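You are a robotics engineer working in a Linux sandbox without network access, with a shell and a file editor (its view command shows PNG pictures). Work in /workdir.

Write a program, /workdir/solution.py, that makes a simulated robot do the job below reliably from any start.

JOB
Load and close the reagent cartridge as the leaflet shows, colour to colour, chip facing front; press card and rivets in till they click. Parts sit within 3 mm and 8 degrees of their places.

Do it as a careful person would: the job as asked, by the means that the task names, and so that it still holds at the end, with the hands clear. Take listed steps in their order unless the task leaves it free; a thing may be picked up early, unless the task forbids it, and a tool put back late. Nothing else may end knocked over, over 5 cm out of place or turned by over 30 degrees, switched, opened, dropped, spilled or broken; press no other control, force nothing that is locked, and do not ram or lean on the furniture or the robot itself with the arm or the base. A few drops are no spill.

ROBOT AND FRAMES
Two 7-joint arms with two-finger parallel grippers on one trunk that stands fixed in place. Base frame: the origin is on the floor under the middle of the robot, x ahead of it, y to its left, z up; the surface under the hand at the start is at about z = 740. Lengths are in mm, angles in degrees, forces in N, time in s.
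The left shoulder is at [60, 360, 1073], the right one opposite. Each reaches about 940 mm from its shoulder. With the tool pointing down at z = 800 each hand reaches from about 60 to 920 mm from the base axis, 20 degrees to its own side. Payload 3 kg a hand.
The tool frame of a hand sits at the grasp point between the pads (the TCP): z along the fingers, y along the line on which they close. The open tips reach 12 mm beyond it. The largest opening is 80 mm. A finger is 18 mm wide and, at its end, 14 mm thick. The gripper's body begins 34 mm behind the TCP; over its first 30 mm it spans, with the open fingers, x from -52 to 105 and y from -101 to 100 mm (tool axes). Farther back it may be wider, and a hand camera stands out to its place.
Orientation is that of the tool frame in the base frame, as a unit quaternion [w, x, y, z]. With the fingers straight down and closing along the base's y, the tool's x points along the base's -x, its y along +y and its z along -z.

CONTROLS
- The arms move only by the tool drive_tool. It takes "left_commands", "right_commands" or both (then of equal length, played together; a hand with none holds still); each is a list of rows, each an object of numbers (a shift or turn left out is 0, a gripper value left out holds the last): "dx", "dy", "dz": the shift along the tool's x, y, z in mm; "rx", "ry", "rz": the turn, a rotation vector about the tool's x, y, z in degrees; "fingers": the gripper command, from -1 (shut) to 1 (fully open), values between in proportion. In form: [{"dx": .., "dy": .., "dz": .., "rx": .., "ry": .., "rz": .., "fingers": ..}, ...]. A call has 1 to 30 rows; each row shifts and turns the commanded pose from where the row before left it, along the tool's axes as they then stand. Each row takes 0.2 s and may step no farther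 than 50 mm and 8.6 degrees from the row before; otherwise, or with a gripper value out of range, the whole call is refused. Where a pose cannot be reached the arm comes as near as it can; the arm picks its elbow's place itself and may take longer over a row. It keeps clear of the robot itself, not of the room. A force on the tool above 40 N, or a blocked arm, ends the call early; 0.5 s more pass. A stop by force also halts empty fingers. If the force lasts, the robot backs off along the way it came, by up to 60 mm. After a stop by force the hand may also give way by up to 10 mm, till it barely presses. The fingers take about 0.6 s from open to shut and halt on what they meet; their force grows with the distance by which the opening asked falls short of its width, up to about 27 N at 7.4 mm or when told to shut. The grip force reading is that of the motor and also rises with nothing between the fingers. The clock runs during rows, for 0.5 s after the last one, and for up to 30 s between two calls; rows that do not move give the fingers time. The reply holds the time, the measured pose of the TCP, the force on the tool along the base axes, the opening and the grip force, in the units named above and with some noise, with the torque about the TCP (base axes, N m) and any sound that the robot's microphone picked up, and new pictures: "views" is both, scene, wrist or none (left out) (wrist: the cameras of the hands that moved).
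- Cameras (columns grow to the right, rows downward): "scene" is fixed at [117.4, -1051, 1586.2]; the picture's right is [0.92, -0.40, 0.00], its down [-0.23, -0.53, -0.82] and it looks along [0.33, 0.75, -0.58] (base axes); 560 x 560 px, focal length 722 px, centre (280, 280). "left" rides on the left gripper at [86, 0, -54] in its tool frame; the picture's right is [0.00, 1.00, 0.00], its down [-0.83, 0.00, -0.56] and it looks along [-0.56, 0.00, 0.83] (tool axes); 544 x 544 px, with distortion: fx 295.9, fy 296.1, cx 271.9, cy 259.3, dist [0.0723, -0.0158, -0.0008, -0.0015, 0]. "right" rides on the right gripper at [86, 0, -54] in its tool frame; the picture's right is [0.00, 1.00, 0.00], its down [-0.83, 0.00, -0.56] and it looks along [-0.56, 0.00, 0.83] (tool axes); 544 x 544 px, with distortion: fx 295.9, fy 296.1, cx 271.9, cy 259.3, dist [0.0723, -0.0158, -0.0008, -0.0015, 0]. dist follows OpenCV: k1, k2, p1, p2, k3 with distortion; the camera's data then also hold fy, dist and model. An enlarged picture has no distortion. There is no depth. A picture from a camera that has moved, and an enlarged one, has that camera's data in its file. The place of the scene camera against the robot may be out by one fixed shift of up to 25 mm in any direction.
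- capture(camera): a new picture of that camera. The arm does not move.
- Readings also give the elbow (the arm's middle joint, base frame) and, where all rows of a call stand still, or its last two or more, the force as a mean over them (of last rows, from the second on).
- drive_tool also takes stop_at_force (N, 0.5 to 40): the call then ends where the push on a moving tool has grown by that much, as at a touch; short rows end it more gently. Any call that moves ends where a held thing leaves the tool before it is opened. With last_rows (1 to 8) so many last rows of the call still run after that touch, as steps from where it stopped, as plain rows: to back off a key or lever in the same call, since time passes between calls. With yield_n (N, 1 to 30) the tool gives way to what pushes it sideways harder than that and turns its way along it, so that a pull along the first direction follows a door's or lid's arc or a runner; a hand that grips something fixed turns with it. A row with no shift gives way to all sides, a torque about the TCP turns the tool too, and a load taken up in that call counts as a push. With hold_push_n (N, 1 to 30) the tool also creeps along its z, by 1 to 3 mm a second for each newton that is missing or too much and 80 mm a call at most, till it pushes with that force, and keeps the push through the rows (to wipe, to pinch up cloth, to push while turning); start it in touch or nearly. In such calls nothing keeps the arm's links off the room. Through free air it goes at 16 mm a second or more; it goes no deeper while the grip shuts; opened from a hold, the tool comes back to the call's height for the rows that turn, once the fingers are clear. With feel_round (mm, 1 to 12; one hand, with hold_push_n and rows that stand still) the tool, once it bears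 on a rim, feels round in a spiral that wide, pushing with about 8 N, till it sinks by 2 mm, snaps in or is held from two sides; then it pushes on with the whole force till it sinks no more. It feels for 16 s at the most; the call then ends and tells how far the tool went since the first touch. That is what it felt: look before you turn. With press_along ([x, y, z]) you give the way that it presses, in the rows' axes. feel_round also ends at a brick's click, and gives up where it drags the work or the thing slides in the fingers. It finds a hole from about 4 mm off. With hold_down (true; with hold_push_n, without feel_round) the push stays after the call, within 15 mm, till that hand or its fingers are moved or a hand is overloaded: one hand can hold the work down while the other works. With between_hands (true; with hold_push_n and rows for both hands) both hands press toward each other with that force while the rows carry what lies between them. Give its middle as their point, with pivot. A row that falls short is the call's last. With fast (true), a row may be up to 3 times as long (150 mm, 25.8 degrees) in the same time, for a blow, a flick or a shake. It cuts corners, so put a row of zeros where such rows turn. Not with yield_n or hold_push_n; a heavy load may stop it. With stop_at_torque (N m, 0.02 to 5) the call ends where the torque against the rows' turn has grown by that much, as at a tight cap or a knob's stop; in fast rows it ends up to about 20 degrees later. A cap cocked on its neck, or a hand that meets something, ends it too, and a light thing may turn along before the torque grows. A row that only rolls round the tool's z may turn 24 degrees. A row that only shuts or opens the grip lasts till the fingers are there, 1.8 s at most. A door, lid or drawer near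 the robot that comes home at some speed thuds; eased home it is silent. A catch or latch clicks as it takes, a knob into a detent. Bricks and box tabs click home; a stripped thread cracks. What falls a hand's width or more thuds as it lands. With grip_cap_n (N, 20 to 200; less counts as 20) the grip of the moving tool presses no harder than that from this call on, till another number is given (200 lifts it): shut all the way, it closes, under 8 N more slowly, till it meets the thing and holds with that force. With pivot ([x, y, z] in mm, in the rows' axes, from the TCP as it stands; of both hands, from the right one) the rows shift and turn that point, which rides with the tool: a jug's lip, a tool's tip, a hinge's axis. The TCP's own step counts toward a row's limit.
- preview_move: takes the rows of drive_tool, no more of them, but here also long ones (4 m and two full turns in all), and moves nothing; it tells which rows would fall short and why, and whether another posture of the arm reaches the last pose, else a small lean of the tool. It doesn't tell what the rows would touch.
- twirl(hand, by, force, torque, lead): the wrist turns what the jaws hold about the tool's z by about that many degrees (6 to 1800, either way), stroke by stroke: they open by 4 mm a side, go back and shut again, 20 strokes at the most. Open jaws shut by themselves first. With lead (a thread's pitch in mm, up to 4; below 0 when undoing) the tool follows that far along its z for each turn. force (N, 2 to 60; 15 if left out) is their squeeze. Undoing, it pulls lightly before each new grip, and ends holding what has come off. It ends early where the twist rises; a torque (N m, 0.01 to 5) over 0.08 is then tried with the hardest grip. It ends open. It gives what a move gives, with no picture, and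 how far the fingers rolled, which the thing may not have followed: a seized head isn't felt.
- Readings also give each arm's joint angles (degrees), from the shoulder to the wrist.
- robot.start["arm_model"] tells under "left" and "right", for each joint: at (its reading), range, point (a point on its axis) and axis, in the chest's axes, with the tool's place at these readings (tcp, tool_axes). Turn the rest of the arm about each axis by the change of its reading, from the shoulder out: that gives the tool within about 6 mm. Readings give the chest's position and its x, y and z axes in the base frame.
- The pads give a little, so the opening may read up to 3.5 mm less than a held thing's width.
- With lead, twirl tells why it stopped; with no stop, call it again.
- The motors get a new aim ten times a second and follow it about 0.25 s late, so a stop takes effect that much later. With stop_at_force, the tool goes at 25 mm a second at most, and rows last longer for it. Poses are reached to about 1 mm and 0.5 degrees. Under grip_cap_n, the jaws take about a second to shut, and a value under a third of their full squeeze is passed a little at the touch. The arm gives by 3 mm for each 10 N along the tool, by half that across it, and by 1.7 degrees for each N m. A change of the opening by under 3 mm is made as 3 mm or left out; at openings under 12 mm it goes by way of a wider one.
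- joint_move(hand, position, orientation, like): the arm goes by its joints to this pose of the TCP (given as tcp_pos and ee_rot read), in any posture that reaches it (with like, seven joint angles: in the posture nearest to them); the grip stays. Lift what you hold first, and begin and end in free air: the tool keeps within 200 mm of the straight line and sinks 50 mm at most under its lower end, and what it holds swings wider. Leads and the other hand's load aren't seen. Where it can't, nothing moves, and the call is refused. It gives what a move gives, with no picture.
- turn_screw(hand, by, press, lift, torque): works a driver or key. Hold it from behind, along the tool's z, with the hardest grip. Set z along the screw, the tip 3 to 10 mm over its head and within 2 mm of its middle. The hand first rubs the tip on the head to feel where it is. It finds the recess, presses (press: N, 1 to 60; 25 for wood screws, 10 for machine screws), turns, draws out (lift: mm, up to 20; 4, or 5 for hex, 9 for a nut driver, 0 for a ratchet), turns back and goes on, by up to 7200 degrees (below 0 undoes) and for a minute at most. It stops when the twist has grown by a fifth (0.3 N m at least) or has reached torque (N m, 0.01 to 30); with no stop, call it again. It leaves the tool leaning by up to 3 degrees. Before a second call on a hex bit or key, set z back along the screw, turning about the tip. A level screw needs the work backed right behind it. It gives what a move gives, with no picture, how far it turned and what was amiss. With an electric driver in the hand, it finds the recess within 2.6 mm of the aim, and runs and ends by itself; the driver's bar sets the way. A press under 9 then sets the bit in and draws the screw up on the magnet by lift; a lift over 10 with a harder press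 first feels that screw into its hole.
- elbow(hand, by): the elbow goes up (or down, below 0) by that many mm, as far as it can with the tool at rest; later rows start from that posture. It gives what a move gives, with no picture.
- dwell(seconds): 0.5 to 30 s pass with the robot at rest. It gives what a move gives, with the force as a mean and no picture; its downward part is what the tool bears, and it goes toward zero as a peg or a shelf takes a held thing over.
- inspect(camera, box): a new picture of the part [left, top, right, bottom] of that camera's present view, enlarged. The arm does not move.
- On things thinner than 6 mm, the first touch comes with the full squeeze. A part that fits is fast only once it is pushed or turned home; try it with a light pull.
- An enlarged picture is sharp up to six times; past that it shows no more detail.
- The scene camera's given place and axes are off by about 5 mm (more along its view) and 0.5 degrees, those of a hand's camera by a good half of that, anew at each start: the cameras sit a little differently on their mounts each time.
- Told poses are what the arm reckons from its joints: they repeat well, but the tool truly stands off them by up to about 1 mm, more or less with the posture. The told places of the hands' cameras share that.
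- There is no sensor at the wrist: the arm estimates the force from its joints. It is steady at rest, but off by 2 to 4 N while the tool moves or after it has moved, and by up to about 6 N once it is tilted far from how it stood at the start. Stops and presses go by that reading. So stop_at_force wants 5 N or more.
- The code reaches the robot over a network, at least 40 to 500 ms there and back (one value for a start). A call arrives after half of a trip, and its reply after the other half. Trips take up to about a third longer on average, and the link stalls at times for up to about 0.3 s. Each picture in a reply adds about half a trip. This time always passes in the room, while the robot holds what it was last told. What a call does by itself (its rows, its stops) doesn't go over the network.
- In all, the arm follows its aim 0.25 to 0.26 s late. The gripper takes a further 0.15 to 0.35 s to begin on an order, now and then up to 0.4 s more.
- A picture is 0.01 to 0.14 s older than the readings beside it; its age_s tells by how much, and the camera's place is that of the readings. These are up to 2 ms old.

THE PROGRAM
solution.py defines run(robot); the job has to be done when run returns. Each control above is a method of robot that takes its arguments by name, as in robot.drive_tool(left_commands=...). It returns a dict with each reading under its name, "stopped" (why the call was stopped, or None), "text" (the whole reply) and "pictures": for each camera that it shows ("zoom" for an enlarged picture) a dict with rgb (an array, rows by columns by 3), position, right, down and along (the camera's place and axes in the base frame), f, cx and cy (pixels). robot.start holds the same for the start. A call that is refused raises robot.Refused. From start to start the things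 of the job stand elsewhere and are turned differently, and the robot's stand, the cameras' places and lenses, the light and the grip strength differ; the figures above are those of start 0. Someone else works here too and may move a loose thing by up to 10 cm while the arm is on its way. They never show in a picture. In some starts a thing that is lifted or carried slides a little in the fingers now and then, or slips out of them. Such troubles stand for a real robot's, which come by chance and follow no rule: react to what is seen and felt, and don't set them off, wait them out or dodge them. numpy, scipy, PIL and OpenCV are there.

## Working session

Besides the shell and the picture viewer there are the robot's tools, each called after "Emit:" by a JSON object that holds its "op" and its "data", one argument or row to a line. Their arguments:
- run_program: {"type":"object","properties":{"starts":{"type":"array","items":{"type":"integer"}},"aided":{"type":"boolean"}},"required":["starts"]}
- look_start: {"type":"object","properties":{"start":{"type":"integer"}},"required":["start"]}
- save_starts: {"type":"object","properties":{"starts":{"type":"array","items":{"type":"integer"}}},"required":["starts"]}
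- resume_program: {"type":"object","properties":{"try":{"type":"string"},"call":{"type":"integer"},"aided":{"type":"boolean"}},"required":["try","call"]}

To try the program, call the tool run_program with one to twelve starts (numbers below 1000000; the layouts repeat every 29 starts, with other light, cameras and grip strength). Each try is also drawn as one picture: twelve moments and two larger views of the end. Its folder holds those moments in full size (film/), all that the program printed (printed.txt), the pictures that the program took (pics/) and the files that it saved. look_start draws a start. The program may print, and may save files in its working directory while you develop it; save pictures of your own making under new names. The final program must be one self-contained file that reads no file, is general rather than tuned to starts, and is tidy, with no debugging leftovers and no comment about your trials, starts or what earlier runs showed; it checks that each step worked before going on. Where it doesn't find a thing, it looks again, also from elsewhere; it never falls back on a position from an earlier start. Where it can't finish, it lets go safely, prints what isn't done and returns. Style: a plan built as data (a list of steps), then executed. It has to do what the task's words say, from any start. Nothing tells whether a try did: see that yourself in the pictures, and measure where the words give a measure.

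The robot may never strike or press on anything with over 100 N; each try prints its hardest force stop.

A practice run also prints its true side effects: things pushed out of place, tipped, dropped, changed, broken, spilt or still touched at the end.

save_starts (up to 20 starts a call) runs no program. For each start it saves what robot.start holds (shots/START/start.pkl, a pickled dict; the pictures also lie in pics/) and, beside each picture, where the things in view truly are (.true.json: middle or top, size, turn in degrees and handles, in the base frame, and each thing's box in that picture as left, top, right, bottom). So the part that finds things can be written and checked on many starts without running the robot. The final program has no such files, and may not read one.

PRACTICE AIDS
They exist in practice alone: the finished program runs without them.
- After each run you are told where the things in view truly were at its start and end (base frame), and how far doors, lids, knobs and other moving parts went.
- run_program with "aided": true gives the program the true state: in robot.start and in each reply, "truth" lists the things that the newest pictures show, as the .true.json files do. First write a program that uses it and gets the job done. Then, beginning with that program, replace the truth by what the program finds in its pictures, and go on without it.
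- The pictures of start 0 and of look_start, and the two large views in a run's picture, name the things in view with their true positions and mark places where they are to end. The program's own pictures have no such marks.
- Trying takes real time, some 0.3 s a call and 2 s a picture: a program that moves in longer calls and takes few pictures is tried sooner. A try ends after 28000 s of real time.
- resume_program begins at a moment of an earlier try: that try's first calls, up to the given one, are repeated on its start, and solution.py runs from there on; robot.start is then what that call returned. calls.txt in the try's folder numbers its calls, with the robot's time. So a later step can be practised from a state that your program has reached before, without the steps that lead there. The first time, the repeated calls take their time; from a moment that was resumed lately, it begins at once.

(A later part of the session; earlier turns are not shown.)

```bash
cd /workdir && cat src/i_watch.py src/j_plan.py
```

```text
# ---------------------------------------------------------------- keeping track of the parts

SURVEY = np.array([(u, -170) for u in range(-420, 381, 160)] + [(u, 35) for u in range(380, -421, -160)])
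AROUND = np.array([(-90, -90), (90, -90), (90, 90), (-90, 90)])
LEVELS = (-4, 18, 35, 62)


def scan(bench, places, rolls=(-55, 55), radius=125, distance=270, **more):
    """Pictures of each place (base axes) from different sides."""
    pictures = []
    for index, place in enumerate(places):
        for roll in rolls[::(-1) ** index]:
            with suppress(Trouble):
                pictures.append(bench.look(place, radius, roll, distance, **more))
    return pictures


def review(bench, pictures):
    """Count those loose parts as lost that the pictures should show and do not."""
    for part in bench.parts:
        if part.pose is not None and not bench.is_seated(part):
            near = [picture for picture in pictures if picture.shows(part.middle)]
            result = fit(part.shape, part.pose, near, spread([3] * 3, [3] * 3), bench.obstacles(part), slack=0.6)
            if result.shown.sum() > 0.8 and result.quality < 0.4:
                part.lose()


def make_sure(bench, part):
    """Tell by a closer look whether a part is there and which way round; a tie goes to the least turn."""
    def merit(result):
        return result.evidence - (gap(result.pose, part.trace)[1] / 15 if part.trace is not None else 0)

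    pictures = scan(bench, [part.middle], (-35, 35), part.shape.radius + 15, 200 + part.shape.radius, slant=42)
    best = max(examine(part.kind, part.pose, pictures, bench.obstacles(part)), key=merit)
    if best.shown.sum() > 0.5:
        part.pose = best.pose if best.quality > 0.5 else None


def sweep_over(bench, places, rolls):
    """Look at the places (bench axes) for all parts that are lost."""
    fresh = scan(bench, [bench.point(u, np.clip(v, -260, 110), 15) for u, v in places], rolls)
    bench.album = bench.album[-10:] + fresh
    review(bench, fresh)
    for part in find_parts(bench, bench.album, LEVELS):
        make_sure(bench, part)


def look_closely(bench, part):
    """Look from all sides at where a part was lost, for it may lean on something or stick in it."""
    pictures = scan(bench, [bench.point(*last_seen(bench, part), WELL_TOP)], (-130, -45, 45, 130),
                    90 + part.shape.radius)
    if len(pictures) > 1 and identify(bench, [part], pictures, [leaning_guesses(bench, part, pictures)]):
        make_sure(bench, part)


def last_seen(bench, part):
    return bench.local(moved(part.trace, part.shape.centre))[:2]


def search(bench, wanted):
    """Look for the lost ones of the wanted parts: where they were last, round about, then everywhere."""
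    bench.album = []
    for part in wanted:
        for places in (np.zeros((1, 2)), AROUND):
            if part.pose is None and part.trace is not None:
                sweep_over(bench, last_seen(bench, part) + places, (-55, 55))
        if part.pose is None and part.trace is not None:
            look_closely(bench, part)
    for places, rolls in ((SURVEY + (80, 45), (-80, 25)), (SURVEY * (1.3, 1.2), (-20, 85))):
        if any(part.pose is None for part in wanted):
            sweep_over(bench, places, rolls)


def survey(bench):
    """Look over the whole bench."""
    pictures = scan(bench, [bench.point(u, v, 15) for u, v in SURVEY])
    bench.board = fit(FIXTURES, bench.frame, pictures, spread([2, 2, 0.1], [0.02, 0.02, 0.6]), pivot=np.zeros(3)).pose
    leaflet = find_leaflet(bench, bench.album + pictures)
    if leaflet is not None:
        bench.leaflet = leaflet
    for part in find_parts(bench, pictures):
        make_sure(bench, part)
    search(bench, bench.parts)


def spot_check(bench, part, arm, prior):
    """Bring the part's pose up to date by a picture from where the hand is; tells by how much it was out."""
    picture = arm.picture(part.middle, part.shape.radius + 20)
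    result = fit(part.shape, part.pose, [picture], prior, bench.obstacles(part), (5, 3, 1.5, 0.8), slack=0.05)
    if result.shown[0] < 0.2:
        return 0.0
    if result.found[0] < 0.42:
        part.lose()
        raise Trouble(f"the {part.name} does not show where it should be")
    before, part.pose = part.middle, result.pose
    return norm(part.middle - before)


def inspect_seats(bench, parts):
    """Look at the cartridge from three sides and measure it and the parts in it anew."""
    pictures = scan(bench, [bench.point(0, 0, 55)], (-75, 0, 75), 135, 220, arm=bench.hands[0])
    result = fit(CARTRIDGE, bench.frame, pictures, spread([2, 2, 0.5], [0.1, 0.1, 1]), bench.loose(), (2, 1, 0.6))
    if result.quality > 0.5:
        bench.frame = bench.hands[0].frame = result.pose
    for part in parts:
        if part.pose is not None:
            result = fit(part.shape, part.pose, pictures, spread([2, 2, 4], [3] * 3), bench.obstacles(part))
            if result.quality > 0.42:
                part.pose = result.pose
            elif result.shown.sum() > 0.3:
                part.lose()


# ---------------------------------------------------------------- choosing grips

HOVER = 65.0         # how far above its grip the hand waits and looks
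ONE_HALT = 18.0      # what it counts that a part will have to be set down and taken once more
HANDY = np.array([500, 0, TABLE_HEIGHT])     # a place that both hands reach with ease


@dataclass
class Move:
    """One hand takes a part at the start pose and lets go of it at the goal (poses of the part, base axes)."""
    cost: float
    part: Part
    arm: Arm
    grip: Grip
    start: np.ndarray
    goal: np.ndarray
    seats: bool = False
    drags: bool = False
    held: np.ndarray = None      # the tool's pose in the part's axes, as last measured


def alike(kind, matrix):
    """The poses in which the part looks as it does in this one; a round one that lies has its x axis up."""
    first = 0 if kind.symmetry or abs(matrix[2, 2]) > 0.999 else heading(matrix[2, :2])
    step = kind.symmetry or (15 if abs(matrix[2, 2]) > 0.8 else 360)
    return np.array([matrix @ turn("z", first + spin) for spin in range(0, 360, step)])


def grounded(bench, part):
    """The part's pose, settled on what bears it, which takes the small errors out of its measured height and tilt.

    One that sticks in a hole is left as it was measured.
    """
    shape = part.shape
    for holder in [*part.kind.holders, raised(part.seat, part.kind.catch)]:
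        away = bench.local(part.middle) - moved(holder, shape.centre)
        if norm(away) < 5:
            return raised(part.pose, -away[2])
    middle = moved(part.pose, shape.skin.mean(0))
    levers = moved(part.pose, np.r_[shape.skin, shape.corners]) - middle
    points = middle + levers - 1.5 * unit(levers * [1, 1, 0])
    tops = np.array([solid.top(points[:, :2]) for solid in bench.obstacles(part)])
    if (tops.max(0) > points[:, 2] + 4.5).mean() > 0.02:
        return part.pose
    gaps = points[:, 2] - np.where(tops < points[:, 2] + 4.5, tops, 0).max(0, initial=0)
    for sway in (0.25 if part.kind is CARDS else 0.12, 0):
        rest = linprog([1, 0, 0], np.c_[-np.ones(len(gaps)), -levers[:, 1], levers[:, 0]], gaps,
                       bounds=[(-4, 5), (-sway, sway), (-sway, sway)])
        if rest.success and rest.x[0] > -3.9 and abs(rest.x[1:]).max() <= 0.92 * sway:
            return nudged(part.pose, np.r_[0, 0, rest.x, 0], middle)
    return part.pose


def least_opening(hold, tools):
    """How far the fingers must open to come straight down round the part."""
    return hold.width and min(hold.width + 5 + 45 * abs(tools[..., 2, 1]).max(), 80)


def holds(bench, poses, choices, obstacles):
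    """For each choice of (arm, grip) that fits any of the part's poses among the obstacles: the cost with each."""
    tightness = {}
    for hold in dict.fromkeys(hold for _, hold in choices):
        tools = poses @ hold.tool
        heel = abs(tools[:, 2, 1])
        level = (tools[:, 2, 2] < -0.25) & (heel < np.clip(heel.min() + 0.05, 0.24, 0.6))
        tightness[hold] = np.where(level, 3 * heel, np.inf)
        if level.any():
            points, needs = hand_skin(least_opening(hold, tools[level]))
            tightness[hold][level] += crowding(carried(tools[level], points), needs, obstacles)
    found = {}
    for arm in bench.hands:
        own = [hold for other, hold in choices if other is arm]
        costs = np.reshape([tightness[hold] for hold in own], (len(own), len(poses)))
        fits = np.isfinite(costs)
        if fits.any():
            tools = np.array([poses @ hold.tool for hold in own])[fits]
            costs[fits] += bench.effort(arm, np.r_[tools, raised(tools, HOVER)], obstacles).reshape(2, -1).max(0)
            found.update({(arm, hold): row for hold, row in zip(own, costs) if np.isfinite(row).any()})
    return found


def best_of(found, poses):
    """For each choice, its least cost and the pose that goes with it."""
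    return {choice: (costs.min(), poses[costs.argmin()]) for choice, costs in found.items() if costs.min() < np.inf}


def dislike(part, arm, hold):
    return hold.penalty + 0.4 * arm.parked + 0.5 * part.mishaps.count((arm, hold)) ** 2


def joined(part, starts, goals, **more):
    """The cheapest move with a choice that fits at both ends, or None."""
    return cheapest(Move(starts[choice][0] + cost + dislike(part, *choice), part, *choice,
                         starts[choice][1], goal, **more)
                    for choice, (cost, goal) in goals.items() if choice in starts)


def cheapest(moves):
    return min(filter(None, moves), key=lambda move: move.cost, default=None)


def things_on_mat(bench, part):
    return [solid for solid in bench.obstacles(part) if solid.high[2] > bench.frame[2, 3] + 2]


def free_spots(bench, part):
    """A few points far apart on which the part can be set down with room about it."""
    grid = np.array(list(itertools.product(range(-440, 441, 20), range(-200, 61, 20), [-100.0])))
    points = moved(bench.frame, grid)
    room = np.min([solid.clearance(points) for solid in things_on_mat(bench, part)], 0)
    inward = -MAT.clearance(grid)
    room[abs(inward) < part.shape.radius + 12] = 0
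    points[:, 2] = bench.frame[2, 3] - MAT_THICKNESS * (inward < 0)
    merit, spots = np.minimum(room, 90) + 15 * (inward > 0), []
    while len(spots) < 7 and room.max() > part.shape.radius + 15:
        spots.append(points[np.where(room > part.shape.radius + 15, merit, -1).argmax()])
        room[norm(points - spots[-1], axis=1) < 120] = 0
    return spots


def cover_halts(bench, part, start):
    """The places on the mat that have room for the cover; it is in the way where it is, so the farther the better."""
    poses = np.array([bench.frame @ shift(u, v) for u in range(-280, 281, 40) for v in (-180, -20, 28)])
    poses = poses[np.isfinite(crowding(carried(poses, part.shape.skin), 5.0, things_on_mat(bench, part)))]
    ways = norm(poses[:, :3, 3] - start, axis=1)
    return [(poses[index] @ sweep("z", 0, 360, 180), 11 - min(ways[index], 240) / 30)
            for index in np.argsort(-ways)[:6]]


def halts(bench, part):
    """The places where the part can be left on its way: the poses that it may have there, and what that costs."""
    turns = np.array(sweep("z", 0, 360, 20))
    start = (part.trace if part.pose is None else part.pose)[:3, 3]
    if part.kind is COVERS:
        return cover_halts(bench, part, start)
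    return [(pose(spot + stance[:3, 3]) @ turns @ resting(part.shape, stance),
             3 + (norm(spot - start) + norm(spot - bench.frame[:3, 3])) / 500)
            for spot in free_spots(bench, part) for stance in part.kind.stances]


def suited(part, choices, goal):
    """The choices with which the part may be brought to that pose.

    The card's back does not show which end is its top: taken from there, it is toppled over and not stood up.
    """
    if part.kind is not CARDS or abs(goal[2, 2]) < 0.5:
        return choices
    return [(arm, hold) for arm, hold in choices if hold.tool[1, 2] * (1 if topples(goal) else -1) < 0.3]


def topples(matrix):
    return abs(matrix[2, :3]).max() < 0.99


def seat_goals(bench, part, choices):
    """For the choices that can put the part into its seat, the cost and the pose."""
    poses = alike(part.kind, raised(bench.frame @ part.seat, part.kind.catch))
    return best_of(holds(bench, poses, suited(part, choices, poses[0]), bench.obstacles(part)), poses)


def all_choices(bench, part):
    return list(itertools.product(bench.hands, part.kind.grips))


def plan_onward(bench, part, starts, may_seat=True, must_gain=False):
    """The best move from those starts: into the seat, or else to a place from which the next grip leads on."""
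    moves = [joined(part, starts, seat_goals(bench, part, starts), seats=True) if may_seat else None]
    if moves[0] and moves[0].cost < 7:
        return moves[0]
    obstacles, choices = bench.obstacles(part), all_choices(bench, part)
    remaining = {(arm, hold): ONE_HALT for arm, hold in choices if hold.penalty < 1}
    remaining.update({choice: cost for choice, (cost, _) in seat_goals(bench, part, choices).items()})
    present = min(cost + dislike(part, *choice) + remaining.get(choice, 2 * ONE_HALT)
                  for choice, (cost, _) in starts.items())
    for poses, cost in halts(bench, part):
        drops = holds(bench, poses, suited(part, starts, poses[0]), obstacles)
        onward = np.full(len(poses), 3 * ONE_HALT)
        if topples(poses[0]):
            onward[:] = (0.5 if part.kind is CARDS else 1.5) * ONE_HALT
        elif drops:
            for choice, costs in holds(bench, poses, remaining, obstacles).items():
                onward = np.minimum(onward, costs + choice[1].penalty + remaining[choice])
        if must_gain:
            onward[onward > present - 3] = np.inf
        moves.append(joined(part, starts,
                            best_of({choice: row + cost + onward for choice, row in drops.items()}, poses)))
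    return cheapest(moves)


def starts_for(bench, part, *without):
    """The ways to take the part where it is, were those other parts gone."""
    poses = alike(part.kind, grounded(bench, part))
    obstacles = bench.obstacles(part, *without) + part.shape.at(poses[0])
    return best_of(holds(bench, poses, all_choices(bench, part), obstacles), poses)


def plan_move(bench, part, may_seat=True):
    starts = starts_for(bench, part)
    return plan_onward(bench, part, starts, may_seat, must_gain=may_seat) if starts else None


def neighbours(bench, part, within):
    """The loose parts that come so near to the part's middle, the nearest first; not one on which it lies."""
    gaps = {}
    for other in bench.parts:
        if other is not part and other.pose is not None and not bench.is_seated(other):
            solids = other.shape.at(other.pose)
            if not 0 < bench.floor(part.middle, solids) < part.middle[2]:
                gaps[other] = min(solid.clearance(part.middle) for solid in solids)
    return sorted((other for other in gaps if gaps[other] < within), key=gaps.get)


def plan_room(bench, part):
    """A move that takes away a neighbour for which the fingers cannot get at the part."""
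    near = neighbours(bench, part, 130)[:5]
    for count in range(len(near) + 1):
        if starts_for(bench, part, *near[:count]):
            return plan_move(bench, near[count - 1], may_seat=False) if count else None
    return None


def plan_way_out(bench, part):
    """Take the part to a better place, or drag it if that promises well; otherwise a close neighbour goes first."""
    move = plan_move(bench, part, may_seat=False)
    if move and gap(move.start, move.goal)[0] > 50:
        return move
    move = plan_drag(bench, part)
    if move and move.cost < 22:
        return move
    return next(filter(None, (plan_move(bench, other, may_seat=False) for other in neighbours(bench, part, 55))), move)


def touches(bench, part, start):
    """The best few ways to lay the shut fingertips on the part: on the middle of its top, or toward one side."""
    points = moved(start, part.shape.skin)
    top = points[points[:, 2] > points[:, 2].max() - 3]
    sides = np.argsort(top @ bench.frame[:3, :3] @ circle(4).T, axis=0)[:1 + len(top) // 3]
    spots = [(top.mean(0), 0), *[(point, 2) for point in top[sides].mean(0)]]
    tips = [Grip(inv(start) @ pose(point, bench.frame[:3, :3]) @ turn("z", yaw) @ turn("y", lean) @ FINGERS_DOWN
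                 @ shift(-x, -y, -12), 0, penalty + norm([lean / 2, x, y]) / 10)
            for lean, x in ((0, 0), (0, -7), (0, 7), (15, 5), (25, -9), (45, -9), (65, -9), (-25, 9))
            for point, penalty in spots for y in (0, -10, 10) for yaw in np.arange(0, 360, 22.5)]
    found = best_of(holds(bench, start[None], list(itertools.product(bench.hands, tips)), bench.obstacles(part)),
                    [start])
    return dict(sorted(found.items(), key=lambda item: item[1][0] + item[0][1].penalty)[:10])


def plan_drag(bench, part):
    """A move that draws a part out of a tight or far place, if need be shoving loose things a little aside with it.

    The part and the fingertips may sink on their way, so lower things that it does not lie on count as raised.
    """
    start, obstacles, movable = grounded(bench, part), bench.obstacles(part), neighbours(bench, part, 200)
    fixed, points = bench.obstacles(part, *movable), moved(start, part.shape.skin)
    snags = [solid.at(shift(z=5)) for other in movable for solid in other.shape.at(other.pose)
             if solid.high[2] < points[:, 2].max() + 2 and solid.clearance(points).min() > 2]
    starts = touches(bench, part, start)
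    lengths = np.arange(8, 129, 8)
    ways = lengths[:, None, None] * circle(16) @ bench.frame[:3, :3].T
    poses = np.array([pose(way) @ start for way in ways.reshape(-1, 3)])

    def so_far(values, gather=np.maximum):
        return gather.accumulate(values.reshape(ways.shape[:2])).ravel()

    stuck, bumps = (np.isinf(so_far(crowding(carried(poses, part.shape.skin), -1.5, solids)))
                    for solids in (fixed, obstacles + snags))
    first, middles = moved(start, part.shape.centre), carried(poses, part.shape.centre[None])[:, 0]
    costs = 7 + 8 * part.dragged + lengths.repeat(16) * (1 / 30 + 0.25 * bumps + 1.5 * stuck)
    sound = np.isin(lengths, (16, 32, 48, 72, 96, 128)).repeat(16) & (costs < costs.min() + 50)
    sound &= so_far(8 * bumps, np.add) <= 24
    sound &= bench.local(1.5 * middles - 0.5 * first)[:, 1] > min(-245, bench.local(first)[1])
    onward = np.where(sound, 30 + (norm(middles - HANDY, axis=1) - norm(first - HANDY)) / 20, np.inf)
    for spin in inv(start) @ alike(part.kind, start)[:2]:
        for which, solids in ((sound & ~bumps, obstacles), (sound & bumps, fixed)):
            found = holds(bench, poses[which] @ spin, all_choices(bench, part), solids) if which.any() else {}
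            onward[which] = np.min([onward[which], *[row + 3 * hold.penalty for (_, hold), row in found.items()]],
                                   axis=0)
    goals = {choice: so_far(row) + costs + onward
             for choice, row in holds(bench, poses, starts, obstacles + snags).items()}
    return joined(part, starts, best_of(goals, poses), drags=True)


def next_move(bench, parts):
    """A move that brings one of the parts on, the first if it is easy; failing that, one that makes room."""
    moves = []
    for part in parts:
        moves.append(plan_move(bench, part))
        if moves[-1] and moves[-1].cost < 5:
            return moves[-1]
    move = cheapest(moves)
    if move and len(move.part.mishaps) > 1 and abs(move.start[2, 2]) < 0.5:
        return cheapest([move, plan_drag(bench, move.part)])
    move = move or next(filter(None, (plan(bench, part) for plan in (plan_room, plan_way_out) for part in parts)), None)
    if move is None:
        parts[0].lose()
        raise Trouble(f"no grip fits on the {parts[0].name}")
    return move
```

```bash
cd /workdir && cat src/k_handle.py src/m_run.py; cat tmp/regress.py
```

```text
# ---------------------------------------------------------------- handling the parts

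def is_holding(arm, hold):
    return arm.is_loaded and 0.4 * hold.width < arm.width < hold.width + 4


def open_round(bench, move, tool, most):
    """Open the fingers as wide as there is room for round the part, by that much more than the least at most."""
    openings = least_opening(move.grip, tool) + np.arange(0, most + 1, 3)
    obstacles = bench.obstacles()
    costs = [crowding(carried(tool[None], points), needs, obstacles)[0] for points, needs in map(hand_skin, openings)]
    move.arm.set_opening(openings[np.argmin(costs)])


def pick(bench, move):
    """Take the part, having made sure that it is still there."""
    part, arm, hold = move.part, move.arm, move.grip
    part.pose = move.start
    open_round(bench, move, part.pose @ hold.tool, 9)
    bench.travel(arm, raised(part.pose @ hold.tool, HOVER))
    if spot_check(bench, part, arm, spread([4, 4, 0.6], [1, 1, 5])) > 3.5:
        raise Trouble(f"the {part.name} has shifted")
    move.start, move.held = part.pose, hold.tool
    tool = part.pose @ hold.tool
    arm.drive(raised(tool, HOVER - 10))
    if arm.feel(tool) > 2.5:
        part.lose()
        part.mishaps.append((arm, hold))
        raise Trouble(f"the fingers met something on their way to the {part.name}")
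    arm.set_opening(0)
    part.lose()
    arm.drive(raised(arm.aim, MARGIN), step=8)
    if not is_holding(arm, hold):
        raise Trouble(f"the fingers are {arm.width:.0f} mm apart where the {part.name} should be between them")


def load_of(move):
    """Points on the held part, in tool axes."""
    return moved(inv(move.held), move.part.shape.skin)


def measure_grip(move, picture):
    """The tool's pose in the axes of the part that it holds, as the picture shows it; None if it does not."""
    shape, tool = move.part.shape, picture.tool
    expected, pads = tool @ inv(move.held), moved(move.held, (0, 0, 3))
    if picture.opening < move.grip.width - 2:
        squash = move.held @ np.diag([1, max(picture.opening / move.grip.width, 0.85), 1, 1]) @ inv(move.held)
        shape = Shape(shape.at(squash), shape.marks, shape.spacing)

    def fitted(guess, shifts, turns):
        return fit(shape, guess, [picture], spread(shifts, turns, tool[:3, :3]), slack=0.05, pivot=pads, glare=True)

    best = fitted(expected, [0.8, 0.3, 0.6], [0.6, 1, 0.6])
    shifted = norm(moved(best.pose, pads) - moved(expected, pads)) > 1.6
    if shifted or best.quality < 0.66:
        starts = [tool @ shift(z=slide) @ turn("y", swing) @ inv(move.held)
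                  for slide, swing in itertools.product((0, 6, 12), (0, -14, 14))]
        loose = max((fitted(start, [4, 0.5, 4], [1, 8, 1]) for start in starts), key=lambda result: result.quality)
        best = loose if loose.quality > best.quality + 0.1 * (not shifted) else best
    return inv(best.pose) @ tool if best.quality > 0.45 else None


def measure_seat(bench, move, picture):
    """The cartridge's pose as the picture shows it round the seat; the arm's own reckoning counts as well."""
    part, arm = move.part, move.arm
    others = part.shape.at(picture.tool @ inv(move.held))
    shape, others = (BORES, others) if part.kind is RIVETS else (CARTRIDGE, others + bench.loose())
    result = fit(shape, arm.frame, [picture], spread([2, 2, 0.4], [0.1, 0.1, 0.4]), others, (4, 2, 0.7),
                 slack=0.05, pivot=part.seat[:3, 3])
    return result.pose if result.found[0] > 0.55 else arm.frame


def aim(bench, move):
    """Carry the part to above its goal and measure both; tells whether the grip is still as planned."""
    part, arm = move.part, move.arm
    foot = moved(move.goal, part.shape.corners)[:, 2].min()
    tool = raised(move.goal @ move.held, bench.point(0, 0, POST_TOP)[2] - foot if move.seats else 0)
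    if move.seats:
        tool = pose(-36 * tool[:3, 2] * [1, 1, 0]) @ tool
    bench.travel(arm, raised(tool, MARGIN), load_of(move))
    middle, goal = (moved(matrix, part.shape.centre) for matrix in (arm.pose @ inv(move.held), move.goal))
    picture = arm.picture(0.7 * middle + 0.3 * goal, part.shape.radius + 38)
    held = measure_grip(move, picture)
    if held is None:
        return not move.seats
    move.held = held
    if np.any(np.greater(gap(held, move.grip.tool), (2.5, 4))):
        move.grip = Grip(held, move.grip.width)
        return False
    if move.seats:
        move.goal = measure_seat(bench, move, picture) @ inv(bench.frame) @ move.goal
    return True


def lower(move):
    """Bring the part down to its goal, feeling for the hole if it meets a rim; tells whether it got there."""
    arm, kind, tool = move.arm, move.part.kind, move.goal @ move.held
    above = raised(tool, arm.aim[2, 3] - tool[2, 3])
    deep_enough = tool[2, 3] + (1.8 if move.seats and not kind.catch else 2.9)
    arm.drive(above, None)
    arm.heard_click = False
    arm.feel(tool, step=2.5)
    for options in ({}, {"feel_round": 3}):
        if arm.pose[2, 3] > deep_enough and is_holding(arm, move.grip) and move.seats:
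            arm.press(10, rows=4, **options)
    if arm.pose[2, 3] < deep_enough:
        return True
    arm.rise(above[2, 3])
    return False


def push_in(arm):
    """Push till there is a click, harder if need be."""
    for force in (16, 24, 30):
        if not arm.heard_click:
            arm.press(force)


def let_go(bench, move):
    """Open the fingers, draw them up, and see how the part stands. A card that has had a fall is looked at first."""
    part, arm = move.part, move.arm
    in_doubt = part.kind is CARDS and (part.mishaps or move.grip.width > 10)
    if part.kind is CARDS and not in_doubt:
        push_in(arm)
    part.pose, part.clicked = arm.pose @ inv(move.held), arm.heard_click
    open_round(bench, move, arm.pose, 3)
    arm.rise(arm.pose[2, 3] + HOVER)
    if move.seats and not in_doubt:
        arm.drive(None)
        part.pose = raised(move.goal, -part.kind.catch * part.clicked)
        spot_check(bench, part, arm, spread([1.5, 1.5, 0.05 if part.clicked else 4], [2] * 3))
    else:
        part.lose()
        search(bench, [part])


def carry_out(bench, move):
    """Make a move. If the part will not go where it should, it is set down elsewhere."""
    bench.move = move
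    pick(bench, move)
    for count in range(6):
        if aim(bench, move) and lower(move):
            return let_go(bench, move)
        other = plan_onward(bench, move.part, {(move.arm, move.grip): (0, move.start)}, may_seat=count < 2)
        if other is None or not is_holding(move.arm, move.grip):
            break
        move.goal, move.seats = other.goal, other.seats
    raise Trouble(f"the {move.part.name} did not go where it should")


def recover(bench):
    """Leave the hand empty and clear after a move went wrong; what it still holds goes back where it was."""
    move, bench.move = bench.move, None
    if move is None:
        return
    part, arm = move.part, move.arm
    part.mishaps.append((arm, move.grip))
    if part.pose is None and move.held is not None and arm.opening == 0:
        with suppress(Trouble):
            if arm.is_loaded:
                bench.travel(arm, raised(move.start @ move.held, 25), load_of(move))
        if arm.is_loaded:
            arm.feel(raised(arm.aim, TABLE_HEIGHT - arm.aim[2, 3]), step=3)
        arm.set_opening(arm.width + 7)
        part.trace = arm.pose @ inv(move.held)
    arm.rise(max(arm.pose[2, 3] + 20, CRUISE_HEIGHT + 20))


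def drag(bench, move):
    """Lay the shut fingertips lightly on the part and draw it along."""
    part, arm = move.part, move.arm
    bench.move, part.pose = move, move.start
    part.dragged += 1
    arm.set_opening(0)
    bench.travel(arm, raised(part.pose @ move.grip.tool, 50))
    if spot_check(bench, part, arm, spread([4, 4, 0.6], [1, 1, 5])) > 3.5:
        raise Trouble(f"the {part.name} has shifted")
    short = arm.feel(raised(part.pose @ move.grip.tool, -5), force=6, step=2.5)
    pressing = raised(arm.aim, -min(short, 2.5))
    arm.drive(pressing)
    arm.feel(pose(move.goal[:3, 3] - move.start[:3, 3]) @ pressing, force=12, step=3)
    arm.rise(arm.pose[2, 3] + 50)
    part.pose = move.goal
    part.lose()
    search(bench, [part])


def press_home(bench, part):
    """Press on the part's top with shut fingertips till it clicks."""
    tips = Grip(shift(z=part.shape.corners[:, 2].max() + 12) @ FINGERS_DOWN, 0)
    poses = np.array([bench.frame @ part.seat @ turn("z", spin) for spin in range(0, 360, 30)])
    found = best_of(holds(bench, poses, [(arm, tips) for arm in bench.hands], bench.obstacles(part)), poses)
    move = joined(part, found, found)
    if move is None:
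        raise Trouble(f"no hand can press on the {part.name}")
    bench.move, arm = move, move.arm
    arm.set_opening(0)
    bench.travel(arm, raised(move.goal @ tips.tool, 50))
    spot_check(bench, part, arm, spread([2, 2, 2], [3] * 3))
    tool = pose(moved(part.pose, tips.tool[:3, 3]), arm.aim[:3, :3])
    arm.drive(raised(tool, 10))
    arm.heard_click = False
    arm.feel(raised(tool, -2), step=2)
    push_in(arm)
    proud = arm.pose[2, 3] - (move.goal @ tips.tool)[2, 3]
    part.clicked = arm.heard_click or abs(proud) < 1.8
    arm.rise(tool[2, 3] + 50)
    arm.drive(None)
    part.pose = raised(part.pose, proud * (not part.clicked) - bench.misfit(part)[1])
    spot_check(bench, part, arm, spread([1.5, 1.5, 0.05], [2] * 3))
    if not arm.heard_click:
        part.trace = part.pose
        make_sure(bench, part)


# ---------------------------------------------------------------- the job

PATIENCE = 7000.0        # s on the robot's clock, after which nothing more is tried


def is_done(bench, part):
    return bench.is_seated(part) and (part.clicked or not part.kind.catch)


def awaits_click(bench, part):
    aside, above, turned_by = bench.misfit(part)
    return bool(part.kind.catch) and aside < 6 and above < part.kind.catch + 5 and turned_by < 12


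@contextmanager
def attempt(bench):
    """After a mishap, say what it was and leave the hand ready to go on."""
    try:
        yield
    except Trouble as trouble:
        print(f"Trying again: {trouble}.")
        recover(bench)


def clear_back(bench):
    """Bring forward what lies behind the cartridge, while a hand can still reach over it."""
    for part in bench.parts:
        with attempt(bench):
            if part.pose is not None and abs(bench.local(part.middle)[0]) < 130 and bench.local(part.middle)[1] > 55:
                move = plan_move(bench, part, may_seat=False)
                if move:
                    carry_out(bench, move)


def load(bench, *parts):
    """Bring the parts into their seats, going on from whatever is found after a mishap."""
    for _ in range(10 + 4 * len(parts)):
        if max(arm.clock for arm in bench.arms) > PATIENCE:
            break
        with attempt(bench):
            search(bench, parts)
            left = [part for part in parts if part.pose is not None and not is_done(bench, part)]
            if not left:
                break
            unpressed = [part for part in left if awaits_click(bench, part)]
            if unpressed:
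                press_home(bench, unpressed[0])
            else:
                move = next_move(bench, left)
                (drag if move.drags else carry_out)(bench, move)
    for part in parts:
        if not is_done(bench, part):
            raise Trouble(f"the {part.name} is {'nowhere to be seen' if part.pose is None else 'not in its seat'}")


def check(bench, *parts):
    """Look the parts over, and put right those that are not in their seats."""
    inspect_seats(bench, parts)
    load(bench, *parts)


def clear_hands(bench):
    for arm in bench.arms:
        bench.park(arm)


TANK_NAMES = [f"{colour} tank" for colour in BAYS]
VIAL_NAMES = [f"{colour} vial" for colour in WELLS]
RIVET_NAMES = [f"{corner} rivet" for corner in POSTS]
PLAN = [
    ("find the cartridge", set_up, []),
    ("find the parts", survey, []),
    ("clear the space behind the cartridge", clear_back, []),
    ("load the tanks", load, TANK_NAMES),
    ("load the back row of vials", load, VIAL_NAMES[:4]),
    ("load the front row of vials", load, VIAL_NAMES[4:]),
    ("press in the card and load the tube", load, ["chip card", "library tube"]),
    ("check the load", check, [*TANK_NAMES, *VIAL_NAMES, "chip card", "library tube"]),
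    ("put on the cover", load, ["cover"]),
    ("press in the rivets", load, RIVET_NAMES),
    ("check the cover and the rivets", check, ["cover", *RIVET_NAMES]),
    ("take the hands away", clear_hands, []),
]


def run(robot):
    parts = {part.name: part for part in make_parts()}
    bench = Bench(robot, list(parts.values()))
    for number, (title, action, names) in enumerate(PLAN):
        try:
            action(bench, *[parts[name] for name in names])
        except (Trouble, robot.Refused) as trouble:
            print(f"Stopped: {trouble}. Not done: {'; '.join(step[0] for step in PLAN[number:])}.")
            with suppress(Trouble, robot.Refused):
                recover(bench)
                clear_hands(bench)
            return
        print(f"Done: {title}.")
exec(open('/workdir/dev/replay.py').read())
cv2.setNumThreads(1)
which=sys.argv[1]; REJ=[]
if which=='old': exec(open('/workdir/tmp/src_032/h_search.py').read())
else:
    _h=has_room; _e=examine; LAST={}
    def examine(*a,**k): r=_e(*a,**k); LAST['q']=r[0].quality; return r
    def has_room(b,shape,M):
        ok=_h(b,shape,M)
        if not ok: REJ.append(([k.shape for k in KINDS].index(shape),round(LAST['q'],2),b.local(moved(M,shape.centre)).round().tolist()))
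        return ok
out={}
for d in sorted(glob.glob('/workdir/runs/03[01]_*')):
    run=os.path.basename(d)
    for i,e in enumerate(load_finds(run)):
        if 'pics' not in e or i==0 or len(e['pics'])!=2: continue
        b=bench_of(run,e); pics=[repic(q) for q in e['pics']]; miss=[p for p in b.parts if p.pose is None]; REJ.clear(); t=time.time()
        db=find_parts(b,pics,e['levels'])
        truth={(x[0],tuple(b.local(x[1]).round().tolist())) for T in e['truth'] for x in T[1] if any(p.name.split()[-1] in x[0] and (not p.colour or p.colour in x[0]) for p in miss)}
        out[run,e['n']]=([(p.name,None if p.pose is None else b.local(p.middle).round().tolist(),p in db) for p in miss],list(REJ),truth,time.time()-t)
    pickle.dump(out,open(f'/workdir/tmp/regress_{which}.pkl','wb')); print(which,run,len(out),flush=True)
```

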